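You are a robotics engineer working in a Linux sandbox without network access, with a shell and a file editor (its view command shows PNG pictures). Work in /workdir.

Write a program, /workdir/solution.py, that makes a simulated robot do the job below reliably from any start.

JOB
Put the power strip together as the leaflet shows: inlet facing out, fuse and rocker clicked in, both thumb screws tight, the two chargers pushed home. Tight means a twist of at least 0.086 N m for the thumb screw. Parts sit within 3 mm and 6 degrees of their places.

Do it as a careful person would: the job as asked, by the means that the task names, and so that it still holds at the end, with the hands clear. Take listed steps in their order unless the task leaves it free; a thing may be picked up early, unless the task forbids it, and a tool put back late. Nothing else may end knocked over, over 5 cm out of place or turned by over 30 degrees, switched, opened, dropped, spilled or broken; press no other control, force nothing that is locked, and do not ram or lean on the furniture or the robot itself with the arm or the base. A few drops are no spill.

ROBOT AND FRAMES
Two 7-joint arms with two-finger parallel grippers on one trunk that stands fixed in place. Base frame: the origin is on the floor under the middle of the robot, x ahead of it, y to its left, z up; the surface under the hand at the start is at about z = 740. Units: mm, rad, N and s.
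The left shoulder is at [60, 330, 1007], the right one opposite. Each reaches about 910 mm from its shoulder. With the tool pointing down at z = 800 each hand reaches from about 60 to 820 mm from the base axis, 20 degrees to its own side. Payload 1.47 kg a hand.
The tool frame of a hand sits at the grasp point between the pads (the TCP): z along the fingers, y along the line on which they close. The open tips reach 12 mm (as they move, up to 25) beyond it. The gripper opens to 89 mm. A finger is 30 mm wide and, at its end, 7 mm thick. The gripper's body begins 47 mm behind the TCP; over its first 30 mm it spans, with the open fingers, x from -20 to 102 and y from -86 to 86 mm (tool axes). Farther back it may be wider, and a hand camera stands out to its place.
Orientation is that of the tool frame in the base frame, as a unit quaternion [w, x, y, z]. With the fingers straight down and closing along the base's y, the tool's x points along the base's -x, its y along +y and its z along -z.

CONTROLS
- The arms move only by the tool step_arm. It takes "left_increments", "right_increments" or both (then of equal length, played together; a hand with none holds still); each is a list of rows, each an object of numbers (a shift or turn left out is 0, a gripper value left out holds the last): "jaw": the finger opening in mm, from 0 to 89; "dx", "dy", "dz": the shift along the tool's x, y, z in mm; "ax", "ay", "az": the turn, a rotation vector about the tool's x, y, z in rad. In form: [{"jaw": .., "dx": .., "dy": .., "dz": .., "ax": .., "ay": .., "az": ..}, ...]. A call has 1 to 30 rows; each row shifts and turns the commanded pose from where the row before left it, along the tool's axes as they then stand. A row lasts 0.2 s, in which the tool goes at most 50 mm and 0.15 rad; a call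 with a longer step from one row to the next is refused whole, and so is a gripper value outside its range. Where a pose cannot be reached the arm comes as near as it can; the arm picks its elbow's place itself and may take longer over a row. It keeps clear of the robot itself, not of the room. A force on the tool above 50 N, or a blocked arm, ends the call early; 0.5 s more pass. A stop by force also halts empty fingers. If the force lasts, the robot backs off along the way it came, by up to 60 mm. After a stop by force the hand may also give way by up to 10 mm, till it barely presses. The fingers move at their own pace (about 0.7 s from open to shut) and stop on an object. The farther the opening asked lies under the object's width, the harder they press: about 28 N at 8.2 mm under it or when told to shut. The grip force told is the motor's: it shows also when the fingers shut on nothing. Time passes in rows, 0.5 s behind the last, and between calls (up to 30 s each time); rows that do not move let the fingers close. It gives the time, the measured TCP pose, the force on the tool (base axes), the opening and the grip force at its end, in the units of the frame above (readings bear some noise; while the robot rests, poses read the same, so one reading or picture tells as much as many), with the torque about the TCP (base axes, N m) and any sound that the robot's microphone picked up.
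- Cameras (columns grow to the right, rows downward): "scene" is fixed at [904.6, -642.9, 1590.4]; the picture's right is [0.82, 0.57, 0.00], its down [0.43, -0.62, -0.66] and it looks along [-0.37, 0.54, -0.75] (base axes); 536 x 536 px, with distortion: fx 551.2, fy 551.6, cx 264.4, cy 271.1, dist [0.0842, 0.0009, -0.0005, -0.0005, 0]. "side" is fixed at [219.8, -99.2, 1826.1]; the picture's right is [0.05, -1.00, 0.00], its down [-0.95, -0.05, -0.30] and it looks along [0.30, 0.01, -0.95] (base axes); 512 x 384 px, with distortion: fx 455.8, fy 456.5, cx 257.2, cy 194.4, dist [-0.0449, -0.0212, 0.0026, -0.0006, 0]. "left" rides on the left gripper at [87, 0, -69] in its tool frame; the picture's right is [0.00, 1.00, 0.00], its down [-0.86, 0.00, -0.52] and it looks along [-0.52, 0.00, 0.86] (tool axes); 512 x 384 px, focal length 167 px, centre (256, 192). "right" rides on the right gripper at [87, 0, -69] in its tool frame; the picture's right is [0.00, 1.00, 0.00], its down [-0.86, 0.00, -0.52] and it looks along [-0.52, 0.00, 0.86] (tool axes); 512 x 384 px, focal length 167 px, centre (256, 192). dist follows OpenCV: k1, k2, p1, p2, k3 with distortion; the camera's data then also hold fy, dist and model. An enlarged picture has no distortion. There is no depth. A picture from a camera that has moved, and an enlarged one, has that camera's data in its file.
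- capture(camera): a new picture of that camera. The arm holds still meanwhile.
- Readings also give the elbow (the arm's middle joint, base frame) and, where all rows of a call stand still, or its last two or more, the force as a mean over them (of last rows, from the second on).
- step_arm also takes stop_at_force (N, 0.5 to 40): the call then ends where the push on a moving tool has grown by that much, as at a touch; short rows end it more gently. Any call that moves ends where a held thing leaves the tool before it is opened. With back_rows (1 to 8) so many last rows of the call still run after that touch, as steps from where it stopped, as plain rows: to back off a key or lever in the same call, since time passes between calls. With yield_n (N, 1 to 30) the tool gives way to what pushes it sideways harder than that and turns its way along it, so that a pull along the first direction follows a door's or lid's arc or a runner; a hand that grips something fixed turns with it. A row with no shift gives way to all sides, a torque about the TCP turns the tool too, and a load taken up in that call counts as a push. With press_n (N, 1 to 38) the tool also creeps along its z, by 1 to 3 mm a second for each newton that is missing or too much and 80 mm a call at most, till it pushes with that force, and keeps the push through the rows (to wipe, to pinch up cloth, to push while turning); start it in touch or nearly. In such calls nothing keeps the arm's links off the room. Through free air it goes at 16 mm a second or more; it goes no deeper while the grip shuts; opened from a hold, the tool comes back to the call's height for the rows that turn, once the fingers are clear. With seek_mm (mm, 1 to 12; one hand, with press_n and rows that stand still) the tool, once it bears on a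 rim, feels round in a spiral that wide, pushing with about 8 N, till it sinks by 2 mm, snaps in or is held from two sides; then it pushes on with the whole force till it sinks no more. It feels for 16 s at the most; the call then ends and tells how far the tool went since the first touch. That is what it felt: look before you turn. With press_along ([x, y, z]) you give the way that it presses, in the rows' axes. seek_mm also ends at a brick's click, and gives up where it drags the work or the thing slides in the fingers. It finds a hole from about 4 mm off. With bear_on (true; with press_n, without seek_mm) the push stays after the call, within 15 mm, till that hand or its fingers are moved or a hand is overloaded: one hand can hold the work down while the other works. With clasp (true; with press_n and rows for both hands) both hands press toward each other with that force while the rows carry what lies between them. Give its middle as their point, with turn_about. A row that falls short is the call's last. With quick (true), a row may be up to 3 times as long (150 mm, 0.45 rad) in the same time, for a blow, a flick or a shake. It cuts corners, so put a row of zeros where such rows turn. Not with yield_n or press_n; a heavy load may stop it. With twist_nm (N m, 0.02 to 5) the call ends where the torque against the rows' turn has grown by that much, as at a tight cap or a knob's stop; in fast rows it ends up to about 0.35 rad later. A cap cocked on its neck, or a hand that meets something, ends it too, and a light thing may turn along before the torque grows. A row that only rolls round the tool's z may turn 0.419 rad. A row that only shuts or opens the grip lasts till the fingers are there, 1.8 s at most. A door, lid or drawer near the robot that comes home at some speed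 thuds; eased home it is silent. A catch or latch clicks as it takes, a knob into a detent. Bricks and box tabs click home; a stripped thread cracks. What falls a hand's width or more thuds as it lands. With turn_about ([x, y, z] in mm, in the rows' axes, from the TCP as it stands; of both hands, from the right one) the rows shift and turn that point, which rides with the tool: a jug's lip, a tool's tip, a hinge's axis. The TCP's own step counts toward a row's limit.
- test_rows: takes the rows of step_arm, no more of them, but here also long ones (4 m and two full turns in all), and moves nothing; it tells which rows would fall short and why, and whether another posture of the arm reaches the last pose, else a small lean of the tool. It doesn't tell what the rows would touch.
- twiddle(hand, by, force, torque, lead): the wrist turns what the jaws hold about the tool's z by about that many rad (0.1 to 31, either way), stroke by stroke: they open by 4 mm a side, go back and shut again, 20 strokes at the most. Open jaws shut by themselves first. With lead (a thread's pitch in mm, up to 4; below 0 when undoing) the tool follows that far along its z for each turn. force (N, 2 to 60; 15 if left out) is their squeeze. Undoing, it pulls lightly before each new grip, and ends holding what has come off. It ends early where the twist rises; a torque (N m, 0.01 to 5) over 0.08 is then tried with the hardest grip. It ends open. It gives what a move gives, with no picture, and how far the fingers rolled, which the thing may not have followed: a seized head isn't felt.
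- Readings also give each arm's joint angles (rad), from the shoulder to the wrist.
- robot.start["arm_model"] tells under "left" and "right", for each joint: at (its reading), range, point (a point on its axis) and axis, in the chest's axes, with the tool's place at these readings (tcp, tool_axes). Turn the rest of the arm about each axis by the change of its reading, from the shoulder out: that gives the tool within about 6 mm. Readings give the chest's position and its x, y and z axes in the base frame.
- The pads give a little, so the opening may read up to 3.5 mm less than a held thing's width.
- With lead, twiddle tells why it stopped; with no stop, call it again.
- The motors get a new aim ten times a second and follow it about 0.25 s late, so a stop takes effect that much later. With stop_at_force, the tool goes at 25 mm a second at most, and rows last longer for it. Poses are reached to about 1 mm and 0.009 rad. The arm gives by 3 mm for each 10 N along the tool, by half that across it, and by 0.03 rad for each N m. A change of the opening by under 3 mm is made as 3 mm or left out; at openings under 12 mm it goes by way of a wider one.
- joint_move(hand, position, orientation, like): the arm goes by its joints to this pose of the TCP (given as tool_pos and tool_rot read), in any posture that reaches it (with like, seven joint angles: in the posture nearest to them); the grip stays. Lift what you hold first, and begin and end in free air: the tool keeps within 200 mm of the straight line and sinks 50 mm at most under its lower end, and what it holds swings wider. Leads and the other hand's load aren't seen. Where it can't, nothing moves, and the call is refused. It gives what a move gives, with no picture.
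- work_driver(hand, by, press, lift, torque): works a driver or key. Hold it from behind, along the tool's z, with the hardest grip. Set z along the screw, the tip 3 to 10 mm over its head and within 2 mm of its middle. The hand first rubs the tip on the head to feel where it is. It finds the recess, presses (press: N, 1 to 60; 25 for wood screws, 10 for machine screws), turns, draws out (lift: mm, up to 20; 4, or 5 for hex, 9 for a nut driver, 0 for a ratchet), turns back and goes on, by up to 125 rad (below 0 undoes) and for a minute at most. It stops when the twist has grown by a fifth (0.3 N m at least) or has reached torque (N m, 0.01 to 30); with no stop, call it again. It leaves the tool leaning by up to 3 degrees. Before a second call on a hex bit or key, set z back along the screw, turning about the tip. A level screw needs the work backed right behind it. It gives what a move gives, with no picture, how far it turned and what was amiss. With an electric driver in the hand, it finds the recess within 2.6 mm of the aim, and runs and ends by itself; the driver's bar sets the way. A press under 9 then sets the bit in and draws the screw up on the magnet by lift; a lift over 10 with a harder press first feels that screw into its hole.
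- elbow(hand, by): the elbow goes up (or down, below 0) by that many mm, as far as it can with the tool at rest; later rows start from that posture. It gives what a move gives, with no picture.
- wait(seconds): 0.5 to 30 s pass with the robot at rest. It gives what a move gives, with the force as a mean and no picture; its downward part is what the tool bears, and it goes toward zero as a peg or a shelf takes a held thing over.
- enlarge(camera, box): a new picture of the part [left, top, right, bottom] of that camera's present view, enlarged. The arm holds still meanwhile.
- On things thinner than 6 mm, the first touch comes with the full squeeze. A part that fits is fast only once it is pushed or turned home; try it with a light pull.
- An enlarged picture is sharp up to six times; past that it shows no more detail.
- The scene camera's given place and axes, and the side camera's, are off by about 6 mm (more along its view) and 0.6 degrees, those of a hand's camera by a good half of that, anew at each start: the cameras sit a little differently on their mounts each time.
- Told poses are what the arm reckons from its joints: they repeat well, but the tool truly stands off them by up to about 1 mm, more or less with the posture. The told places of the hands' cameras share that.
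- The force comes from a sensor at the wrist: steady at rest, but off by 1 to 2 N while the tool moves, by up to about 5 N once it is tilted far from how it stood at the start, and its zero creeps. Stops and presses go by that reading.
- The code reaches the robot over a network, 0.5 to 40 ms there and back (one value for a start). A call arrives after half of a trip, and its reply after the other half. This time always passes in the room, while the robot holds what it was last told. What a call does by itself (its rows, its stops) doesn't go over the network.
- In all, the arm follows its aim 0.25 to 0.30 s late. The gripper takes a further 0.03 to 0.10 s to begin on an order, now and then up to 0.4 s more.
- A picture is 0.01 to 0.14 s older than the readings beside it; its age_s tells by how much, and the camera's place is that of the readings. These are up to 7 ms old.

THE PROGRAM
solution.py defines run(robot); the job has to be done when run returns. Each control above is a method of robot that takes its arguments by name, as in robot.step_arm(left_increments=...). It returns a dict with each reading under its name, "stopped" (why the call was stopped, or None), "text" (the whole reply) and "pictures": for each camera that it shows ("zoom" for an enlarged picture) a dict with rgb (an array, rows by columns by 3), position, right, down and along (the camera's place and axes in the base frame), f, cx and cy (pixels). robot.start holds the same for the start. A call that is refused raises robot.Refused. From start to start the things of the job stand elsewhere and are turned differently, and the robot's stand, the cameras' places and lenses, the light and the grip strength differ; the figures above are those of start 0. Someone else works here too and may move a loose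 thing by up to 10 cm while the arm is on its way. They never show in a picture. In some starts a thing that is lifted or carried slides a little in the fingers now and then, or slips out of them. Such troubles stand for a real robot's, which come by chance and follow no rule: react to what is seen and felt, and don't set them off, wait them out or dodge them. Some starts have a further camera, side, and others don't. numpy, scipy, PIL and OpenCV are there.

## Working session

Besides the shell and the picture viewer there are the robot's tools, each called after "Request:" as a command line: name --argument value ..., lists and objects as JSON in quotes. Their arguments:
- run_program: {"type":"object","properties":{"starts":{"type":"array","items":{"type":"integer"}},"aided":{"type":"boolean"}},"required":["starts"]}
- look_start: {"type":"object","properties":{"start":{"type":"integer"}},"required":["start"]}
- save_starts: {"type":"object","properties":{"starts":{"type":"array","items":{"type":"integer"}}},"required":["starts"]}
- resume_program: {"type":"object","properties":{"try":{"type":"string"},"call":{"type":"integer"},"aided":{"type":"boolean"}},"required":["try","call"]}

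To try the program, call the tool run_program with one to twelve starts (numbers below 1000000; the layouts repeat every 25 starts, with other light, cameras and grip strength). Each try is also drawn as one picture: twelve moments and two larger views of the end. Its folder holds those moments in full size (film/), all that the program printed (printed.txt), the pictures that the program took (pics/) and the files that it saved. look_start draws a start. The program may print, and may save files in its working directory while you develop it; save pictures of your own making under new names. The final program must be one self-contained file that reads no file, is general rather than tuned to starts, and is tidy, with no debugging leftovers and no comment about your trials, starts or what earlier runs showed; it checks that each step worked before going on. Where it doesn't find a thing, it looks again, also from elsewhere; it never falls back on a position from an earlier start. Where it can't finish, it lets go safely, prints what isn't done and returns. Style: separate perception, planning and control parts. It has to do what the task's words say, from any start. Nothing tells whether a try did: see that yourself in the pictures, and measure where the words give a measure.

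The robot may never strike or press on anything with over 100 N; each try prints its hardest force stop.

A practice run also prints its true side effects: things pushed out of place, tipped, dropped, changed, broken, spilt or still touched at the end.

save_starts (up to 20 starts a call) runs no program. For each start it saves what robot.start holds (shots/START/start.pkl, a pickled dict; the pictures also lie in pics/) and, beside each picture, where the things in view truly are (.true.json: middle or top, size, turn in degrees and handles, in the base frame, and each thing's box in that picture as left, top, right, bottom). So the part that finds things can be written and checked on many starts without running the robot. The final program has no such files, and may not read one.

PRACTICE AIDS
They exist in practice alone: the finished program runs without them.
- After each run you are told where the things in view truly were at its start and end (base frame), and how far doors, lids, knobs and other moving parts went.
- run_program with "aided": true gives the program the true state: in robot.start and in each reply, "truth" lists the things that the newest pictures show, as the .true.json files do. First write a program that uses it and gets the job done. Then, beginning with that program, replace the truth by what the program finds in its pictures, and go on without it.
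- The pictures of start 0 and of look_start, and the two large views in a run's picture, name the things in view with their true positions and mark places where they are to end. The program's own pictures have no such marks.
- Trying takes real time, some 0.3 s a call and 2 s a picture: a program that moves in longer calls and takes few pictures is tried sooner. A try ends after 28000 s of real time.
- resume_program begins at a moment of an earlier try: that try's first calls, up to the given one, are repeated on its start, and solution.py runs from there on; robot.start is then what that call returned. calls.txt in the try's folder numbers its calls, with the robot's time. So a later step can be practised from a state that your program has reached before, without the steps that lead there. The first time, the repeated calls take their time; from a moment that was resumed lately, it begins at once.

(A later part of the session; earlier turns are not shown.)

```bash
cd /workdir && ls && grep -n "last_places" dev/hook.py && diff -r old/src_038 src; wc -l src/*; ls runs | tail -8
```

```text
d1
d2
dev
exp
mk.py
mont.py
old
pics
runs
shots
solution.py
src
start0
summ.py
summ.txt
v
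77:    st = dict(things=[(t.kind.name, t.pose, t.score, t.seat and SEATS.index(t.seat)) for t in w.scene.things], scene={k: v for k, v in vars(w.scene).items() if k not in ('things', 'last_places')}, tag=tag, hand=w.arm.hand, call=_N['call'],
diff -r old/src_038/40_scene.py src/40_scene.py
120a121
>         self.lately_lost = []       # kinds that haven't been looked for there yet
128a130,133
>     def on_strip(self, thing):
>         return any((np.abs(carry(inverse(base.pose), thing.points)) < COVER.shape.high - 2)[:, :2].all(1).any()
>                    for base in self.of_kind(BASE))
> 
130,133c135,140
<         """The things that lie loose on the strip."""
<         to_base = inverse(self.of_kind(BASE)[0].pose)
<         return [thing for thing in self.things
<                 if thing.loose and (np.abs(carry(to_base, thing.points)) < COVER.shape.high - 2)[:, :2].all(1).any()]
---
>         return [thing for thing in self.things if thing.loose and self.on_strip(thing)]
> 
>     def credit(self, thing):
>         """How far a thing is believed in: less for a dull one on the strip, as its ribs and shadows can look so."""
>         suspect = thing.kind.colour in DULL and not thing.studied and self.on_strip(thing)
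>         return thing.seated + thing.score * (0.7 if suspect else 1)
240,241c247,248
<             rivals.append(min(self.of_kind(kind), key=lambda thing: thing.score + thing.seated))
<         if all(rival.score < new.score and not rival.seated for rival in rivals):
---
>             rivals.append(min(self.of_kind(kind), key=self.credit))
>         if all(self.credit(rival) < self.credit(new) for rival in rivals):
278a286
>         self.lately_lost.append(thing.kind)
diff -r old/src_038/80_work.py src/80_work.py
109,110c109,112
<         """Looks from several sides at where things were lost from sight."""
<         for kind, place in list(self.scene.last_places.items()):
---
>         """Looks from several sides at where things have lately been lost from sight."""
>         places = {kind: self.scene.last_places[kind] for kind in self.scene.lately_lost}
>         self.scene.lately_lost.clear()
>         for kind, place in places.items():
   113 src/00_head.py
   157 src/10_shape.py
   159 src/20_parts.py
    23 src/25_seats.py
   375 src/30_vision.py
   337 src/40_scene.py
   112 src/45_gauge.py
   180 src/50_reach.py
   232 src/60_plan.py
   122 src/70_arm.py
   315 src/80_work.py
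   205 src/90_job.py
  2330 total
038_start1604
038_start1605
038_start1606
038_start1607
038_start1611
039_start1600
039_start1601
039_start1607
```

```bash
cd /workdir && sed -i "s/if k not in ('things', 'last_places')/if k not in ('things', 'last_places', 'lately_lost')/" dev/hook.py && cat dev/hook.py && cat src/40_scene.py
```

```text
# ---------------------------------------------------------------- dev hooks (never in the final file)
import pickle, time, base64, zlib, traceback, sys
np.set_printoptions(precision=2, suppress=True, linewidth=200)
_LOG = open('log.txt', 'w'); _N = dict(call=0, pic=0, fit=0); _FITS = []
def log(*a): print(*a, file=_LOG, flush=True)
_print = print
def print(*a, **k):
    _print(*a, **k) if k.get('file') else _print('>>', *a, file=_LOG, flush=True)
_TR = {}
def _truth(r):
    T = r.get('truth') or []
    for t in (T.get('things', []) if isinstance(T, dict) else T):
        try:
            v = np.array([*(t.get('centre') or t.get('top')), t.get('yaw') or 0, t.get('tilt') or 0], float); old = _TR.setdefault(t['name'], [])
            if all(np.abs(v - o)[:3].max() > 0.9 or np.abs(v - o)[3:].max() > 4 for o in old):
                old.append(v)
                if 0 in _N or 'FIRST' in globals(): log('  TRUE', t['name'], v)
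        except Exception as e:
            if 'err' not in _TR: _TR['err'] = 1; log('truth?', e, t)
class Spy:
    def __init__(s, r): s.r = r; s.start = r.start; s.Refused = r.Refused; s.last = r.start
    def __getattr__(s, name):
        f = getattr(s.r, name)
        def g(**k):
            try: r = f(**k)
            except s.Refused as e: log('  REFUSED', name, e); raise
            _N['call'] += 1
            if name == 'enlarge':
                _N['pic'] += 1; r['pictures']['zoom']['n'] = _N['call']; _truth(r); return r
            h = k.get('hand') or ('left' if 'left_increments' in k else 'right'); s.last = r
            rows = k.get(h + '_increments', []); opt = {a: (np.round(b, 2).tolist()) for a, b in k.items() if 'increments' not in a and a not in ('hand', 'position', 'orientation', 'like')}
            extra = [l for l in r['text'].split('\n') if l and not l.startswith(('left_', 'right_', 'time_s', 'chest')) and 'joints allow' not in l and 'stops so far' not in l]
            extra = [l.split('; the commanded')[0].replace('the force on the tool changed by as much as was asked', 'force') for l in extra]
            log(f"  #{_N['call']} t{r['time_s']:.1f} {name[:4]} {h[0]} n{len(rows)} j{rows[0].get('jaw','') if rows else ''}", opt or '', np.array(r[h + '_tool_pos']), 'F', np.array(r[h + '_contact_force']), 'w', r[h + '_grip_width'], r[h + '_finger_force'],
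                ('dq %.2f' % np.abs(np.array(k['like']) - r[h + '_joint angles']).max()) if 'like' in k else '', *extra)
            return r
        return g
_pf = Camera.picture_from
def _picture_from(s, raw):
    p = _pf(s, raw); p.n = raw.get('n'); p.hand = s.arm.hand; return p
Camera.picture_from = _picture_from
KINDS = {k.name: k for k in [*COUNTS, LEAFLET]}; _SH = {id(k.shape): k.name for k in KINDS.values()}
def _overlay(p, shape, T, lab):
    im = p.rgb[:, :, ::-1].copy(); P, uv, n, _ = p.outline(shape, T, 900)
    for u, nn in zip(uv, n): cv2.circle(im, tuple(np.round(u * 8).astype(int)), 7, (0, 255, 0) if p.edge_support(u[None], nn[None], 1.6) > .5 else (0, 0, 255), -1, cv2.LINE_AA, 3)
    cv2.putText(im, lab, (3, 16), 0, .55, (0, 255, 255), 1, cv2.LINE_AA); return im
def _note(who, p, shape, start, e, more=''):
    d = offset(e.pose, start); name = _SH.get(id(shape), '?')
    if 'held' in who: d = np.kron(np.eye(2), p.tool[:3, :3]).T @ d
    log(f'  fit#{p.n} {who} {name} e{e.edges:.2f} c{e.colour:.2f} seen{e.seen:.2f} d', d[:3], d[3:] / DEG, 'at', e.pose[:3, 3], more)
    cv2.imwrite(f'f{p.n:04d}_{who}.jpg', _overlay(p, shape, e.pose, f'{p.n} {who} {e.edges:.2f} {e.colour:.2f}'), [1, 92])
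    _FITS.append(dict(n=p.n, who=who, kind=name, start=start, pose=e.pose, tool=p.tool, cam=p.pose, balance=p.balance, hand=p.hand, edges=e.edges, colour=e.colour, opening=_W.arm.opening,
                      obstacles=[(_SH.get(id(a), 'hand'), b, c) for a, b, c in p.obstacles]))
_bf = best_fit; _pl = plainest
def best_fit(p, shape, poses, *a, **k):
    e = _bf(p, shape, poses, *a, **k); who = sys._getframe(1).f_code.co_name; e.src = (p, shape, poses[0])
    if who == 'follow': _note('tight', p, shape, poses[0], e)
    return e
def plainest(m, *es):
    e = _pl(m, *es); who = sys._getframe(1).f_code.co_name
    if who != 'refit': _note(who.replace('fit_held', 'held').replace('fit_in_seat', 'inspect').replace('locate_seat', 'locate'), *next(a.src for a in es if hasattr(a, 'src')), e, '/'.join(f'{a.edges:.2f}' for a in es))
    return e
_rf = Scene.refit
def _refit(s, p, kind, pose):
    e = _rf(s, p, kind, pose); who = sys._getframe(2).f_code.co_name
    if who != '_id2': _note('rescan' if who == 'scan' else 'follow', p, kind.shape, pose, e)
    return e
Scene.refit = _refit
_pt = plan_transfer
def plan_transfer(room, thing, *a, **k):
    t = time.time(); p = _pt(room, thing, *a, **k); ln = lambda T: round(np.arccos(np.clip(-T[2, 2], -1, 1)) / DEG)
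    log(f' plan {thing.kind.name}', thing.position, f'{time.time()-t:.1f}s', p and (p.hand, 'w', float(p.grip.width), 'lean', ln(p.source.part @ p.grip.tool), ln(p.target.part @ p.grip.tool), 'cost', round(float(p.cost), 2), p.final, inverse(p.grip.tool)[:3, 3]))
    if not p: save_state(_W, f'plan{_N["call"]}')
    return p
def save_state(w, tag):
    st = dict(things=[(t.kind.name, t.pose, t.score, t.seat and SEATS.index(t.seat)) for t in w.scene.things], scene={k: v for k, v in vars(w.scene).items() if k not in ('things', 'last_places', 'lately_lost')}, tag=tag, hand=w.arm.hand, call=_N['call'],
              arms={h: (a.aim, {k: v for k, v in vars(a.camera).items() if k not in ('robot', 'arm')}) for h, a in w.arms.items()})
    pickle.dump(st, open(f'state_{tag}.pkl', 'wb')); log(f'== state {tag} call {_N["call"]} cpu {time.process_time():.0f}')
def load_state(w, blob):
    st = pickle.loads(zlib.decompress(base64.b64decode(blob))); vars(w.scene).update(st['scene']); w.arm = w.arms[st['hand']]; _N['call'] = st['call']
    w.scene.things = [Thing(KINDS[n], p, s, None if d is None else SEATS[d]) for n, p, s, d in st['things']]
    global FIRST; FIRST = st.get('tag')
    for h, (aim, cam) in st['arms'].items(): w.arms[h].aim = aim; vars(w.arms[h].camera).update(cam)
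_wi = Assembler.__init__
def _init(s, r):
    global _W
    _W = s; _wi(s, r)
Assembler.__init__ = _init
_do = Assembler.fill
def _do2(s, seat):
    i = [a is seat for a in SEATS].index(True); k = _N[i] = _N.get(i, -1) + 1; save_state(s, f'{i}' + 'abcdefghijklmnopqrstuvwxyz'[k % 26] * (k > 0)); log('STEP', i, seat.kind.name)
    if i == 0 and not k:
        for h, a in s.arms.items(): log('mount', h, offset(a.camera.in_tool, CAMERA_IN_TOOL) / [1, 1, 1, DEG, DEG, DEG], np.sqrt(np.diag(a.camera.doubt)) / [1, 1, 1, DEG, DEG, DEG])
        log('table', s.scene.table_low, s.scene.table_high, [(t.kind.name[:6], *t.position.round().astype(int).tolist(), round(float(t.score), 2)) for t in s.scene.things])
    return _do(s, seat)
Assembler.fill = _do2
_ho = Handler.height_over
def _ho2(s, part):
    h = _ho(s, part)
    if sys._getframe(1).f_code.co_name == 'insert' and _N.get('h') != h: log('  high', round(h, 2))
    _N['h'] = h; return h
Handler.height_over = _ho2
_is = inspect_seat
def inspect_seat(*a):
    m = _is(*a); log('  misfit', m and np.array([m.along, m.across, m.high, m.angle / DEG])); return m
_id = Scene.identify
def _id2(s, cam, pic, kind, blob):
    e = _id(s, cam, pic, kind, blob); log(f'  ident#{_N["call"]} {kind.name} e{e.edges:.2f} c{e.colour:.2f} seen{e.seen:.2f} s{e.score:.2f}', e.pose[:3, 3].round(), e.pose[2, :3]); return e
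Scene.identify = _id2
_st = Scene.study
def _st2(s, P, t):
    p0, t0 = t.pose, time.process_time(); _st(s, P, t)
    for p in P: _note('study', p, t.kind.shape, p0, replace(fit(p, t.kind.shape, t.pose, Estimate(t.pose, covariance_of(.1, .1))), pose=t.pose))
    log(f'  STUDIED {t.kind.name} s{t.score:.2f} kept {t in s.things}', t.position, round(heading(t.pose[:3, 0]) / DEG), round(np.arccos(np.clip(t.pose[2, 2], -1, 1)) / DEG), f'{time.process_time() - t0:.0f}s')
Scene.study = _st2
_fg = Scene.forget
def _fg2(s, t): log('  FORGET', t.kind.name, t.position.round(), sys._getframe(2).f_code.co_name); _fg(s, t)
Scene.forget = _fg2
_pr = Arm.press
def _pr2(s, *a):
    _pr(s, *a); log('  pressed', round(s.force[2]), 'high', round((s.pose - sys._getframe(1).f_locals['tool'])[2, 3], 1))
Arm.press = _pr2
_tv = Body.travel
def _tv2(s, tool, like=None):
    q0 = s.arm.joints
    try: return _tv(s, tool, like)
    except Trouble as e:
        if 'free way' in str(e):
            log('  NOWAY', s.arm.hand, tool[:3, 3], tool[:3, 2], 'posture', s.room().posture(s.arm.hand, tool, like)[0], sys._getframe(2).f_code.co_name); save_state(s, f'way{_N["call"]}')
            pickle.dump((s.arm.hand, q0, tool, like, s.load(), s.held and s.held.thing.position), open(f'way{_N["call"]}.pkl', 'wb'))
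        raise
Body.travel = _tv2
_run = run
def main(robot): _run(robot)
def run(robot):
    try: main(Spy(robot))
    except Exception: log(traceback.format_exc()); _print(traceback.format_exc()[-300:])
    pickle.dump(_FITS, open('fits.pkl', 'wb')); save_state(_W, 'end')
FIXTURES = (BASE, RACK, CRADLE, LEAFLET)
COUNTS = {BASE: 1, RACK: 1, COVER: 1, CUP: 4, GREEN_CHARGER: 1, YELLOW_CHARGER: 1, SWITCH: 1, RAIL: 2, BAR: 1, INLET: 1,
          ROCKER: 1, CRADLE: 1, SCREW: 2, FUSE: 1}
DULL = ("white", "grey", "black")
POSSIBLE, LIKELY, GOOD, CERTAIN = 0.18, 0.36, 0.52, 0.68
LYING_FLAT = covariance_of((5, 5, 0.4), (0.1, 0.1, 6))
LEANING = covariance_of((4, 4, 0.4), 3)
LYING_ANYHOW = covariance_of(4, 5)


@dataclass(eq=False)
class Thing:
    kind: Kind
    pose: np.ndarray
    score: float = 1.0
    seat: Seat = None
    attempts: int = 0           # how often it was pressed or turned without coming home
    disturbed: bool = False     # whether it may have come to lie anyhow, which one picture can't measure
    studied: bool = False       # whether it has been measured from several sides

    @property
    def seated(self):
        return self.seat is not None

    @property
    def position(self):
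        return self.pose[:3, 3]

    @property
    def points(self):
        return carry(self.pose, self.kind.shape.points)

    @property
    def loose(self):
        return not self.seated and self.kind not in FIXTURES

    @property
    def sure(self):
        return self.seated or self.score > (GOOD if self.studied else CERTAIN)

    def encloses(self, points):
        return within(carry(inverse(self.pose), points), self.kind.shape.low - 1, self.kind.shape.high + 1).all(-1)

    def distance_to(self, point):
        return self.kind.shape.gap_to(carry(inverse(self.pose), point)[None], 999)


@dataclass
class Held:
    """A thing between the fingers, and its pose in the tool's axes."""
    thing: Thing
    pose: np.ndarray


def resting(kind, rotation, place, level):
    """The pose in which a thing so turned lies on a level."""
    return frame(rotation, (*place[:2], level - (kind.shape.points @ rotation[2]).min()))


def nearest_rest(kind, rotation):
    ups = np.array([rotation @ twin[:3, :3] @ up for up in kind.rests for twin in kind.twins])
    return turn(aligning(ups[ups[:, 2].argmax()], Z)) @ rotation


def attitudes(kind, pose):
    """Poses that a thing seen roughly so may truly have: turned anyhow, though a long thing keeps its heading."""
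    if kind.long:
        yaws = heading(pose[:3, 0]) + np.array([0, np.pi])[::kind.symmetry]
        rotations = [turn(yaw * Z) @ turn(pitch * DEG * Y) @ turn(roll * DEG * X)
                     for yaw in yaws for pitch in range(-21, 22, 3) for roll in range(0, 360, 18)]
    else:
        lying = [turn(yaw * DEG * Z) @ turn(aligning(up, Z)) for up in (*kind.rests, Z) for yaw in range(0, 360, 15)]
        rotations = [*lying, *Rotation.random(150 + 1500 // len(kind.twins), 0).as_matrix()]
    middle = kind.shape.points.mean(0)
    return [frame(rotation, carry(pose, middle) - rotation @ middle) for rotation in rotations]


def footprints(kind, up, points):
    """The rotations and places in which a thing, with this side up, covers most of the points on the table."""
    cell, laid = max(2.0, kind.shape.radius / 40), turn(aligning(up, Z))
    coloured = np.vstack([corners_of(s) for s in kind.shape.solids if s.colour == kind.colour]) @ laid.T
    middle, size = (coloured.max(0) + coloured.min(0)) / 2, np.ptp(coloured, axis=0)
    half_turn = kind.reversible or (kind.symmetry > 1 and abs(up[2]) == 1)
    found = []
    for yaw in spread(0, np.pi if half_turn else 2 * np.pi, min(5 / kind.shape.radius, 0.26)):
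        local = points[:, :2] @ turn(yaw * Z)[:2, :2] / cell
        origin = local.min(0) - 2
        cells = np.int32(np.rint(local - origin))
        counts = np.zeros(cells.max(0) + 3, np.float32)
        np.add.at(counts, tuple(cells.T), 1)
        counts = cv2.boxFilter(counts, -1, np.int32(size[1::-1] / cell / 2 + 0.5) * 2 + 1, normalize=False,
                               borderType=cv2.BORDER_CONSTANT)
        best = np.argwhere(counts > 0.97 * counts.max())
        best = best[length(best - best.mean(0)).argmin()]
        found.append((counts.max(), turn(yaw * Z) @ laid, turn(yaw * Z) @ (np.r_[(best + origin) * cell, 0] - middle)))
    most = max(count for count, _, _ in found)
    return [(rotation, place) for count, rotation, place in sorted(found, key=lambda f: -f[0]) if count > 0.72 * most]


def longest_border(points, most):
    """The straight piece facing the robot, so long at most, that has the most points: its axes, and those in them."""
    best = np.eye(3), points[:0]
    for axes in (turn(yaw * DEG * Z) for yaw in range(-40, 41)):
        local = points @ axes
        for ahead in np.unique(np.rint(local[:, 0] / 4) * 4):
            line = local[np.abs(local[:, 0] - ahead) < 5]
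            if len(line) > len(best[1]):
                pieces = within(line[:, 1] - line[:, 1:2], -1, most)
                best = max(best, (axes, line[pieces[pieces.sum(1).argmax()]]), key=lambda piece: len(piece[1]))
    return best


class Scene:
    """What is known of the table and the things on it."""

    def __init__(self):
        self.things = []
        self.table_low, self.table_high = np.full(2, np.inf), np.full(2, -np.inf)
        self.bare_table = self.white_borders = np.empty((0, 3))
        self.last_places = {}       # where a thing of each kind was last lost from sight
        self.lately_lost = []       # kinds that haven't been looked for there yet
        self.setbacks = []          # poses of the tool at which something went wrong

    def of_kind(self, kind):
        return [thing for thing in self.things if thing.kind is kind]

    def spare(self, kind):
        return [thing for thing in self.of_kind(kind) if thing.loose]

    def on_strip(self, thing):
        return any((np.abs(carry(inverse(base.pose), thing.points)) < COVER.shape.high - 2)[:, :2].all(1).any()
                   for base in self.of_kind(BASE))

    def strays(self):
        return [thing for thing in self.things if thing.loose and self.on_strip(thing)]

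    def credit(self, thing):
        """How far a thing is believed in: less for a dull one on the strip, as its ribs and shadows can look so."""
        suspect = thing.kind.colour in DULL and not thing.studied and self.on_strip(thing)
        return thing.seated + thing.score * (0.7 if suspect else 1)

    def missing(self):
        return [kind for kind, count in COUNTS.items() if len(self.of_kind(kind)) < count]

    def ground(self, points):
        """The height of the table, or of what is fixed on it, under each point. Rims don't count."""
        heights = np.full(len(points), float(TABLE))
        for thing in self.things:
            if not thing.loose and thing.kind is not LEAFLET:
                shape, local = thing.kind.shape, carry(inverse(thing.pose), points)
                over = (np.abs(local[:, None, :2] - shape.middles[:, :2]) < shape.halves[:, :2] - 3).all(2)
                tops = thing.position[2] + shape.middles[:, 2] + shape.halves[:, 2]
                heights = np.maximum(heights, (over * tops).max(1))
        return heights

    def close_up(self, camera, points, margin, without=()):
        """A picture of the points, told what else may stand before them."""
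        picture = camera.picture_of(points, margin)
        middle = np.mean(points, 0)
        picture.obstacles += [(thing.kind.shape, thing.pose, -1.0) for thing in self.things
                              if thing not in without and thing.kind is not LEAFLET and thing.distance_to(middle) < 99]
        return picture

    def learn_table(self, picture):
        """Widens the table's known bounds by the largest patch of its colour."""
        mask = cv2.morphologyEx(np.uint8(picture.mask("table")), cv2.MORPH_OPEN, np.ones((7, 7)))
        contours = cv2.findContours(mask, cv2.RETR_EXTERNAL, cv2.CHAIN_APPROX_NONE)[0]
        if contours:
            border = picture.on_level(max(contours, key=cv2.contourArea)[:, 0], TABLE)[:, :2]
            low, high = np.percentile(border, (2, 98), axis=0)
            self.table_low, self.table_high = np.minimum(self.table_low, low), np.maximum(self.table_high, high)

    def unexplained(self, picture, kind):
        """The pixels of a kind's colour that neither the hand nor a known thing accounts for."""
        hand, hand_pose, _ = picture.obstacles[0]
        fingers = [solid for solid in hand.solids if solid.high[1] > -40]
        mask = picture.mask(kind.colour) & ~picture.silhouette(fingers, hand_pose, 1)
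        for thing in self.things:
            doubtful = thing.kind is kind and not thing.sure
            covered = thing.kind is BASE and kind is COVER and COVER in self.last_places
            if not (doubtful or covered):
                solids = [s for s in thing.kind.shape.solids
                          if s.colour == kind.colour or thing.kind is LEAFLET or (thing.loose and kind.colour in DULL)]
                mask &= ~picture.silhouette(solids, thing.pose, 2)
        return cv2.morphologyEx(np.uint8(mask), cv2.MORPH_OPEN, np.ones((3, 3)))

    def likeliest_blob(self, picture, kind, tried):
        """The pixels of the patch on the table that comes nearest to such a thing in size."""
        mask = self.unexplained(picture, kind) * ~tried
        labels = cv2.connectedComponents(cv2.dilate(mask, np.ones((5, 5))))[1]
        pixels, labels, blobs = np.c_[columns, rows], labels[rows, columns], []
        usual = min((kind.shape.faces[2] == kind.colour).sum() * kind.shape.spacing ** 2,
                    np.prod(np.sort(kind.shape.high - kind.shape.low)[1:]))
        for label in np.flatnonzero(np.bincount(labels) > 20):
            blob = pixels[labels == label]
            middle = picture.on_level(blob.mean(0), TABLE + 10)
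            size = len(blob) / picture.scale_at(middle) ** 2 / usual
            if within(size, 0.15, 7) and within(middle[:2], self.table_low - 15, self.table_high + 15).all():
                blobs.append((abs(np.log(size)), blob))
        return min(blobs, key=lambda item: item[0], default=(0, None))[1]

    def refit(self, picture, kind, pose):
        """Fits a thing near a pose, on whatever lies under it: flat, unless the picture shows that it isn't."""
        def grounded(place, rotation):
            slope, result = (picture.eye - place) / (picture.eye[2] - place[2]), frame(rotation, place)
            for stage in range(1 if kind in FIXTURES else 3):
                points = carry(result, kind.shape.points)
                result = shifted(result, ((self.ground(points) if stage else TABLE) - points[:, 2]).max() * slope)
            return result

        shape, starts = kind.shape, (pose, grounded(pose[:3, 3], pose[:3, :3]))
        slid = [shifted(start, way * along * pose[:3, 0])
                for start in starts for way in (1, -1) for along in np.arange(18, shape.high[0] / 2, 18)]
        free = plainest(0.06, *(best_fit(picture, shape, poses, 9, LYING_ANYHOW) for poses in (starts, slid) if poses))
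        place, rotation = free.pose[:3, 3], free.pose[:3, :3]
        flat, leaning = (fit(picture, shape, start, Estimate(start, covariance)) for start, covariance in (
            (grounded(place, nearest_rest(kind, rotation)), LYING_FLAT), (grounded(place, rotation), LEANING)))
        alone = all(other.gap_to(carry(inverse(at) @ flat.pose, shape.points), 4) > 3
                    for other, at, _ in picture.obstacles)
        return flat if kind in FIXTURES else plainest(0.02 + 1 / shape.radius + 0.1 * alone, flat, leaning, free)

    def identify(self, camera, picture, kind, blob):
        """Looks closely at a patch and fits the thing to it, in each way that it may lie."""
        best, close = None, None
        level = TABLE if kind in FIXTURES else self.ground(picture.on_level([blob.mean(0)], TABLE + 10))[0]
        doubtful = [thing for thing in self.of_kind(kind) if not thing.sure]
        for up in kind.rests:
            heights = kind.shape.faces[0] @ up
            points = picture.on_level(blob[some_of(len(blob), 1500)], level + np.median(heights) - heights.min())
            poses = [resting(kind, rotation, place, level) for rotation, place in footprints(kind, up, points)]
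            close = close or self.close_up(camera, carry(poses[0], kind.shape.corners), 14, doubtful)
            estimate = best_fit(close, kind.shape, poses, 8 + kind.shape.radius / 12, LYING_ANYHOW, keep=4)
            best = estimate if best is None or estimate.score > best.score + 0.04 else best
            if best.score > CERTAIN + 0.1:
                break
        return self.refit(close, kind, best.pose) if best.score > 0.6 * LIKELY else best

    def add(self, kind, estimate):
        """Keeps the likeliest of a kind, and of things in one place, though a fallen cover may lie over others."""
        new = Thing(kind, estimate.pose, estimate.score * estimate.seen ** 0.3)
        rivals = [thing for thing in self.things if not thing.seated and thing.loose == new.loose
                  and (thing.encloses(new.position) or new.encloses(thing.position))
                  and not (COVER in self.last_places and (thing.kind is COVER) != (kind is COVER))]
        same = next((rival for rival in rivals if rival.kind is kind), new)
        if len(set(self.of_kind(kind)) - set(rivals)) == COUNTS[kind]:
            rivals.append(min(self.of_kind(kind), key=self.credit))
        if all(self.credit(rival) < self.credit(new) for rival in rivals):
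            same.pose, same.score = new.pose, new.score
            same.disturbed, same.studied = same.disturbed or same.studied or kind in self.last_places, False
            self.things = [thing for thing in self.things if thing not in rivals] + [same]

    def follow(self, camera, thing):
        """Measures a thing anew. Tells whether it is "seen", "hidden" or "gone"."""
        if not camera.faces(thing.position):
            return "hidden"
        picture = self.close_up(camera, carry(thing.pose, thing.kind.shape.corners), 12, [thing])
        if picture.outline(thing.kind.shape, thing.pose, 200)[3] < 0.5:
            return "hidden"
        estimate = (best_fit(picture, thing.kind.shape, [thing.pose], 6, LYING_FLAT) if thing.studied
                    else self.refit(picture, thing.kind, thing.pose))
        if not estimate.plausible or max(estimate.score, 0.7 * estimate.edges) < 0.55 * thing.score:
            return "gone"
        thing.pose, thing.score = estimate.pose, estimate.score
        return "seen"

    def study(self, pictures, thing):
        """Measures a thing that may lie anyhow by pictures from several sides. Drops it if they don't bear it out."""
        def sunk(estimate):
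            points = carry(estimate.pose, shape.points)
            return max((self.ground(points) - points[:, 2]).max() - 2.5, 0)

        kind, shape = thing.kind, thing.kind.shape
        starts = [thing.pose, *search_views(pictures, shape, attitudes(kind, thing.pose), 30)]
        best = max((fit_views(pictures, shape, start) for start in starts), key=lambda e: e.score - 0.04 * sunk(e))
        thing.pose, thing.score, thing.studied = best.pose, best.score, True
        flat = resting(kind, nearest_rest(kind, best.pose[:3, :3]), thing.position, self.ground(thing.points).max())
        if length(carry(flat, shape.points) - thing.points).max() < 3.5:
            thing.pose = flat
        if not best.plausible or (kind is COVER and sunk(best) > 8):
            self.things.remove(thing)

    def forget(self, thing):
        self.things.remove(thing)
        self.last_places[thing.kind] = thing.position
        self.lately_lost.append(thing.kind)

    def scan(self, camera):
        """Looks over the camera's view for what is missing or in doubt, and measures anew what lies loose there."""
        picture, known = camera.panorama(), [thing for thing in self.things if thing.loose]
        self.learn_table(picture)
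        self.find_leaflet(picture)
        for kind, count in COUNTS.items():
            for thing in self.of_kind(kind):
                if (thing in known and length(thing.position[:2] - picture.eye[:2]) < 220
                        and self.follow(camera, thing) == "gone"):
                    self.forget(thing)
            tried = np.zeros(picture.rgb.shape[:2], bool)
            enough = POSSIBLE if kind in self.last_places and kind.colour not in DULL else LIKELY
            for _ in range(count + 3):
                sure = sum(thing.sure for thing in self.of_kind(kind))
                blob = self.likeliest_blob(picture, kind, tried) if sure < count else None
                if blob is None:
                    break
                estimate = self.identify(camera, picture, kind, blob)
                covered = picture.silhouette(kind.shape.solids, estimate.pose, 2.5)
                tried |= covered
                if estimate.score < 0.6 * LIKELY or covered[blob[:, 1], blob[:, 0]].mean() < 0.15:
                    tried[blob[:, 1], blob[:, 0]] = True
                if estimate.score > enough and estimate.seen > 0.45:
                    self.add(kind, estimate)

    def find_leaflet(self, picture):
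        """Its foot is the longest straight border of a large white patch with table before it and none seen behind it.

        While only a part of that has been seen, it is taken to go on at either end."""
        def gathered(known, mask):
            rows, columns = np.nonzero(mask[::2, ::2])
            seen = np.rint(picture.on_level(2 * np.c_[columns, rows], TABLE) / 4) * 4
            return np.unique(np.vstack([known, seen]), axis=0)

        self.things = [thing for thing in self.things if thing.kind is not LEAFLET]
        white = cv2.morphologyEx(self.unexplained(picture, LEAFLET), cv2.MORPH_CLOSE, np.ones((9, 9)))
        white, table = cv2.morphologyEx(white, cv2.MORPH_OPEN, np.ones((25, 25))), np.uint8(picture.mask("table"))
        self.bare_table = gathered(self.bare_table, cv2.erode(table, np.ones((15, 15))))
        self.white_borders = points = gathered(self.white_borders, cv2.dilate(white, np.ones((9, 9))) * table)
        points = points[within(points[:, :2], self.table_low + (250, 60), self.table_high - (0, 60)).all(1)]
        points = points[KDTree(self.bare_table).query(points[:, None] + np.outer(range(30, 120, 8), X))[0].min(1) > 4]
        for thing in self.of_kind(COVER):
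            if thing.sure:
                points = points[(np.abs(carry(inverse(thing.pose), points)) > COVER.shape.high + 12)[:, :2].any(1)]
        half_width = LEAFLET.shape.high[1]
        axes, foot = longest_border(points, 2 * half_width + 10)
        if len(foot) > 40:
            for middle in {round(foot[:, 1].min() + half_width, -1), round(foot[:, 1].max() - half_width, -1)}:
                place = axes @ (foot[:, 0].mean(), middle, TABLE)
                self.things.append(Thing(LEAFLET, frame(axes @ turn(LEAFLET_LEAN * Y), place)))
```

```bash
cd /workdir && cat src/80_work.py
```

```text
FAR_VIEWS = (340, 130), (350, 0, -350)
CLOSE_VIEWS = (90, 240, 390), (480, 240, 0, -240, -480)
HEAVIEST = 3.2      # N, more than any one part weighs


class Body:
    """Gets about and looks about, with one hand at a time while the other waits aside."""

    def __init__(self, robot):
        self.scene = Scene()
        self.arms = {hand: Arm(robot, hand) for hand in HANDS}
        self.arm = self.arms["right"]
        self.held = None
        self.intent = None          # the pose of the tool that is being worked toward

    def room(self):
        return Room(self.scene, [self.held and self.held.thing])

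    def load(self):
        """Points of the hand and of what it holds, in the tool's axes."""
        hand = hand_outline(self.arm.opening, self.arm.opening)
        if not self.held:
            return hand
        points = self.held.thing.kind.shape.points
        return np.vstack([hand, carry(self.held.pose, points[some_of(len(points), 200)])])

    def travel(self, tool, like=None):
        """Goes to a pose in free air; first up, if there is no free way from where the hand is."""
        room = self.room()
        joints = room.posture(self.arm.hand, tool, like)[0]
        for _ in range(0 if joints is None else 3):
            if way := room.way(self.arm.hand, self.arm.joints, joints, self.load()):
                for start, end in itertools.pairwise([self.arm.joints, *way]):
                    self.arm.swing(start, end)
                return
            self.withdraw(40)
        raise Trouble("no free way was found for the arm")

    def hover_over(self, tool, like):
        self.intent = tool
        self.travel(shifted(tool, max(self.room().rise_needed(tool, self.load()), 30 if self.held else 50) * Z), like)

    def withdraw(self, least=0):
        """Goes straight up, slowly at first, till the hand and its load are clear, or as far as the arm reaches."""
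        start, rise = self.arm.aim, min(max(self.room().rise_needed(self.arm.pose, self.load()), least), 150)
        heights = np.r_[np.arange(WARY, min(rise, 16), WARY), np.arange(30, rise, 15), rise]
        poses = [shifted(start, height * Z) for height in heights]
        self.arm.follow([pose for pose in poses if pose is poses[0] or len(postures(self.arm.hand, pose)[0])])

    def leave(self):
        self.withdraw(45)
        self.arm.set_jaw(WIDEST)

    def park(self):
        self.travel(PARKED[self.arm.hand])

    def use(self, hand):
        if hand != self.arm.hand:
            self.park()
            self.arm = self.arms[hand]

    def prepare(self):
        """Learns the colours, the table and the cameras' places on the hands."""
        for arm in self.arms.values():
            arm.camera.learn_colours(arm.camera.picture((256, 192), 1))
            self.scene.learn_table(arm.camera.picture((256, 192), 1))
            for opening in (WIDEST, 60, 36, 16):
                arm.set_jaw(opening)
                arm.camera.study_fingers()
            arm.set_jaw(WIDEST)
        self.use("left")

    def look_at(self, point, distance, yaw=0, slant=0):
        """Brings a camera over a point, the busy hand's if that can do it. Tells whether it got there."""
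        for hand in sorted(HANDS, key=lambda hand: length(point - SHOULDERS[hand]) + 60 * (hand != self.arm.hand)):
            tool = viewpoint(self.room(), hand, point, distance, yaw, slant)
            if tool is not None:
                with suppress(Trouble):
                    self.use(hand)
                    self.travel(tool)
                    return True
        return False

    def study(self, thing):
        """Goes round a thing to measure it from several sides."""
        corners, thing.disturbed = carry(thing.pose, thing.kind.shape.corners), False
        pictures = [self.scene.close_up(self.arm.camera, corners, 35, [thing]) for yaw in (110, 0, -110)
                    if self.look_at(thing.position, 200, yaw * DEG, 28 * DEG)]
        if len(pictures) > 1:
            self.scene.study(pictures, thing)

    def look_over(self, point, distance, yaw=0):
        """Scans the table around a point, and studies what has been disturbed."""
        if self.look_at(point * (X + Y) + TABLE * Z, distance, yaw):
            self.scene.scan(self.arm.camera)
        for thing in [thing for thing in self.scene.things if thing.loose and thing.disturbed]:
            self.study(thing)

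    def outlooks(self, aheads, asides):
        """Points spread over the table, from its left to its right."""
        origin = np.array([self.scene.table_low[0], (self.scene.table_low[1] + self.scene.table_high[1]) / 2, TABLE])
        return [origin + (ahead, aside, 0) for aside in asides for ahead in aheads]

    def survey(self):
        for point in self.outlooks(*FAR_VIEWS):
            self.look_over(point, 370)

    def look_for_lost(self):
        """Looks from several sides at where things have lately been lost from sight."""
        places = {kind: self.scene.last_places[kind] for kind in self.scene.lately_lost}
        self.scene.lately_lost.clear()
        for kind, place in places.items():
            for distance, yaw in ((330, 0), (260, 90), (260, -90)):
                if kind in self.scene.missing():
                    self.look_over(place, distance, yaw * DEG)

    def find(self, kind):
        """Looks for a missing thing all over the table, then closer and from other sides."""
        near = self.scene.last_places.get(kind, self.arm.pose[:3, 3])
        for grid, distance, yaw in ((FAR_VIEWS, 370, 0), (CLOSE_VIEWS, 260, 70)):
            for k, point in enumerate(sorted(self.outlooks(*grid), key=lambda point: length(point - near))):
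                if kind in self.scene.missing():
                    self.look_over(point, distance, (-1) ** k * yaw * DEG)
        if kind in self.scene.missing():
            raise Trouble(f"the {kind.name} wasn't found")


class Handler(Body):
    """Picks parts up, puts them down and sets them into their seats."""

    def locate(self, seat, margin=60):
        return locate_seat(self.scene, self.arm.camera, seat, self.held, margin)

    def check_held(self):
        if not measure_held(self.scene, self.arm.camera, self.held):
            raise Trouble(f"the {self.held.thing.kind.name} isn't made out between the fingers")

    def approach(self, things, goal):
        """Plans a carry and comes to hover over its thing, till what is seen from there bears the plan out."""
        for _ in range(3):
            thing, transfer = plan_fetch(self.scene, things, goal)
            if not transfer:
                self.scene.forget(min(things, key=lambda thing: thing.score))
                raise Trouble(f"no grip on the {things[0].kind.name} was found")
            grip, twin = transfer.grip, inverse(thing.pose) @ transfer.source.part
            tool = transfer.source.part @ grip.tool
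            gap = Room(self.scene, [thing]).gap(tool, grip.width, grip.opening())
            self.use(transfer.hand)
            self.hover_over(tool, transfer.source.joints)
            if not self.look_again(thing):
                self.look_over(thing.position, 240, heading(tool[:3, 0]) + 90 * DEG)
                if not {thing, *things} <= set(self.scene.things):
                    self.intent = None
                    raise Trouble("a part isn't where it was")
                self.use(transfer.hand)
                self.hover_over(tool, transfer.source.joints)
                self.look_again(thing)
            transfer.source.part = thing.pose @ twin
            change, tool = offset(transfer.source.part @ grip.tool, tool), transfer.source.part @ grip.tool
            if (length(change[:3]) < 15 and length(change[3:]) < 8 * DEG
                    and Room(self.scene, [thing]).gap(tool, grip.width, grip.opening()) > min(0.7 * gap, 2)):
                return thing, transfer
        raise Trouble("what is seen doesn't bear any plan out")

    def look_again(self, thing):
        """Measures a thing and its neighbours anew. Tells whether it shows well and none of them has gone."""
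        sights = {other: self.scene.follow(self.arm.camera, other) for other in self.scene.things
                  if other.loose and other.distance_to(thing.position) < 100}
        thing.disturbed = sights[thing] == "gone" or (thing.score < GOOD and not thing.studied)
        return sights[thing] == "seen" and not thing.disturbed and "gone" not in sights.values()

    def pick(self, thing, transfer):
        arm, grip, room = self.arm, transfer.grip, Room(self.scene, [thing])
        tool = transfer.source.part @ grip.tool
        opening = next((grip.opening(play) for play in (14, 11, 8)
                        if room.gap(tool, grip.width, grip.opening(play)) > 2.5), grip.opening())
        tips = carry(tool, hand_outline(grip.width, opening))
        height = (tips[:, 2] - self.scene.ground(tips)).min()
        thing.disturbed, thing.studied = True, False
        arm.set_jaw(opening)
        unladen = arm.force[2]
        arm.move(poised(tool, (arm.aim - tool)[2, 3]))
        arm.move_warily(shifted(tool, max(3 - height, 0) * Z))
        if height < 3:
            touched = arm.feel(shifted(tool, -(height + 4) * Z), GENTLE / 2, 3)
            rise = max(height - 0.8, 0) + fingertip(grip.width) - fingertip(opening)
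            arm.move(shifted(arm.aim, rise * Z) if touched else tool)
        arm.set_jaw(0)
        if not within(arm.opening - grip.width, max(-4.5, -0.6 * grip.width), 3):
            width = arm.opening
            arm.set_jaw(opening)
            raise Trouble(f"the fingers shut to {width:.1f} mm, not on the {thing.kind.name}")
        self.held, arm.gripped_width = Held(thing, inverse(grip.tool)), min(arm.opening, grip.width)
        self.lift(unladen)

    def lift(self, unladen):
        """Raises the part just gripped. If its weight shows that more is coming along, it is left where it was."""
        arm, start = self.arm, self.arm.aim
        self.withdraw(30)
        if unladen - arm.force[2] > HEAVIEST:
            arm.feel(start, force=10)
            self.let_go(LEAST_PLAY)
            raise Trouble("the part is fast to something")
        self.check_held()

    def carry_over(self, transfer, goal):
        """Brings the held part over where it is to go, and chooses that anew whenever it has slid in the fingers."""
        reached = None
        for _ in range(4):
            transfer = revise_transfer(self.scene, self.held, transfer, goal)
            if not transfer:
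                break
            if transfer is reached:
                return transfer
            self.hover_over(transfer.target.part @ inverse(self.held.pose), transfer.target.joints)
            self.check_held()
            reached = transfer
        raise Trouble(f"the {self.held.thing.kind.name} can't be set down as it sits in the fingers")

    def let_go(self, play):
        thing, thing.pose, self.held = self.held.thing, self.arm.pose @ self.held.pose, None
        self.arm.set_jaw(max(self.arm.opening + (26 if canted(self.arm.aim) else play), 12))
        if canted(self.arm.aim):
            self.arm.move_warily(drawn_back(self.arm.aim))
        self.leave()

    def height_over(self, part):
        return (self.arm.pose @ self.held.pose - part)[2, 3]

    def lower(self, part, way_in=()):
        """Lowers the held part, by way of any offsets from a pose, till it bears on something or is under that."""
        bottom = shifted(self.arm.aim, -self.height_over(part) * Z)
        for shift in (*way_in, -3.5 * Z):
            if self.arm.feel(shifted(bottom, shift)):
                break

    def put_down(self, part):
        thing = self.held.thing
        self.arm.move_warily(shifted(part, 7 * Z) @ inverse(self.held.pose))
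        self.lower(part)
        self.let_go(10)
        thing.pose = resting(thing.kind, nearest_rest(thing.kind, part[:3, :3]), thing.position, TABLE)
        thing.disturbed = False

    def line_up(self, seat, twin):
        """Brings the held part just over its seat, as measured from close by. Gives the pose to let it go in."""
        for _ in range(2):
            part = shifted(self.locate(seat), seat.standoff * Z) @ twin
            entry = max(5 - self.room().headroom(carry(part, seat.kind.shape.points)), 7)
            self.arm.move_warily(shifted(part, entry * Z) @ inverse(self.held.pose))
            before = self.held.pose
            self.check_held()
            if length(carry(self.held.pose - before, seat.kind.shape.corners)).max() < 1:
                break
        return part

    def insert(self, seat, twin):
        """Sets the held part into its seat, feeling for that if it lands on the rim."""
        for _ in range(3):
            part = self.line_up(seat, twin)
            self.lower(part, [part[:3, :3] @ shift for shift in seat.way_in])
            if within(self.height_over(part), *RIM):
                self.arm.seek()
            if self.height_over(part) < min(RIM):
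                return self.let_go(LEAST_PLAY)
            self.withdraw(15)
            self.check_held()
            self.hover_over(part @ inverse(self.held.pose), self.arm.joints)
        raise Trouble(f"the {seat.kind.name} doesn't go into its seat")

    def bring(self, things, seat=None):
        """Takes one of the things to a seat, by way of the table as often as need be, or else out of the way."""
        for _ in range(6):
            goal = seat and shifted(expected_pose(self.scene, seat), seat.standoff * Z)
            thing, transfer = self.approach(things, goal)
            self.pick(thing, transfer)
            transfer = self.carry_over(transfer, goal)
            if transfer.final:
                self.insert(seat, inverse(goal) @ transfer.target.part)
                return thing
            self.put_down(transfer.target.part)
            if thing in things and not seat:
                return thing
            things = [thing] if thing in things else things
        raise Trouble(f"the {things[0].kind.name} doesn't come to lie as planned")

    def free_hand(self):
        """After trouble: goes clear, and lays what the fingers may still hold on a bare piece of the table."""
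        arm, held = self.arm, self.held
        arm.gripped_width = 0.0
        if held:
            held.thing.pose = arm.pose @ held.pose
            self.scene.forget(held.thing)
            with suppress(Trouble):
                self.withdraw(30)
                if arm.opening > 1.5:
                    self.lay_aside()
            with suppress(Trouble):
                if arm.opening > 1.5:
                    return self.let_go(12)
            self.held = None
        with suppress(Trouble):
            self.leave()

    def lay_aside(self):
        """Feels its way down to the table, on the nearest bare spot that the hand can get to as it is turned."""
        arm, room, load = self.arm, self.room(), self.load()
        part = carry(arm.aim @ self.held.pose, self.held.thing.kind.shape.corners)
        for spot in bare_spots(room, part)[:90:2]:
            tool = shifted(arm.aim, np.r_[spot - part.mean(0)[:2], TABLE - carry(arm.aim, load)[:, 2].min()])
            if room.working_posture(arm.hand, tool)[0] is not None:
                self.hover_over(shifted(tool, 20 * Z), arm.joints)
                break
        arm.feel(shifted(arm.aim, (TABLE - arm.aim[2, 3]) * Z), 2 * GENTLE)
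        self.scene.last_places[self.held.thing.kind] = arm.pose[:3, 3]
```

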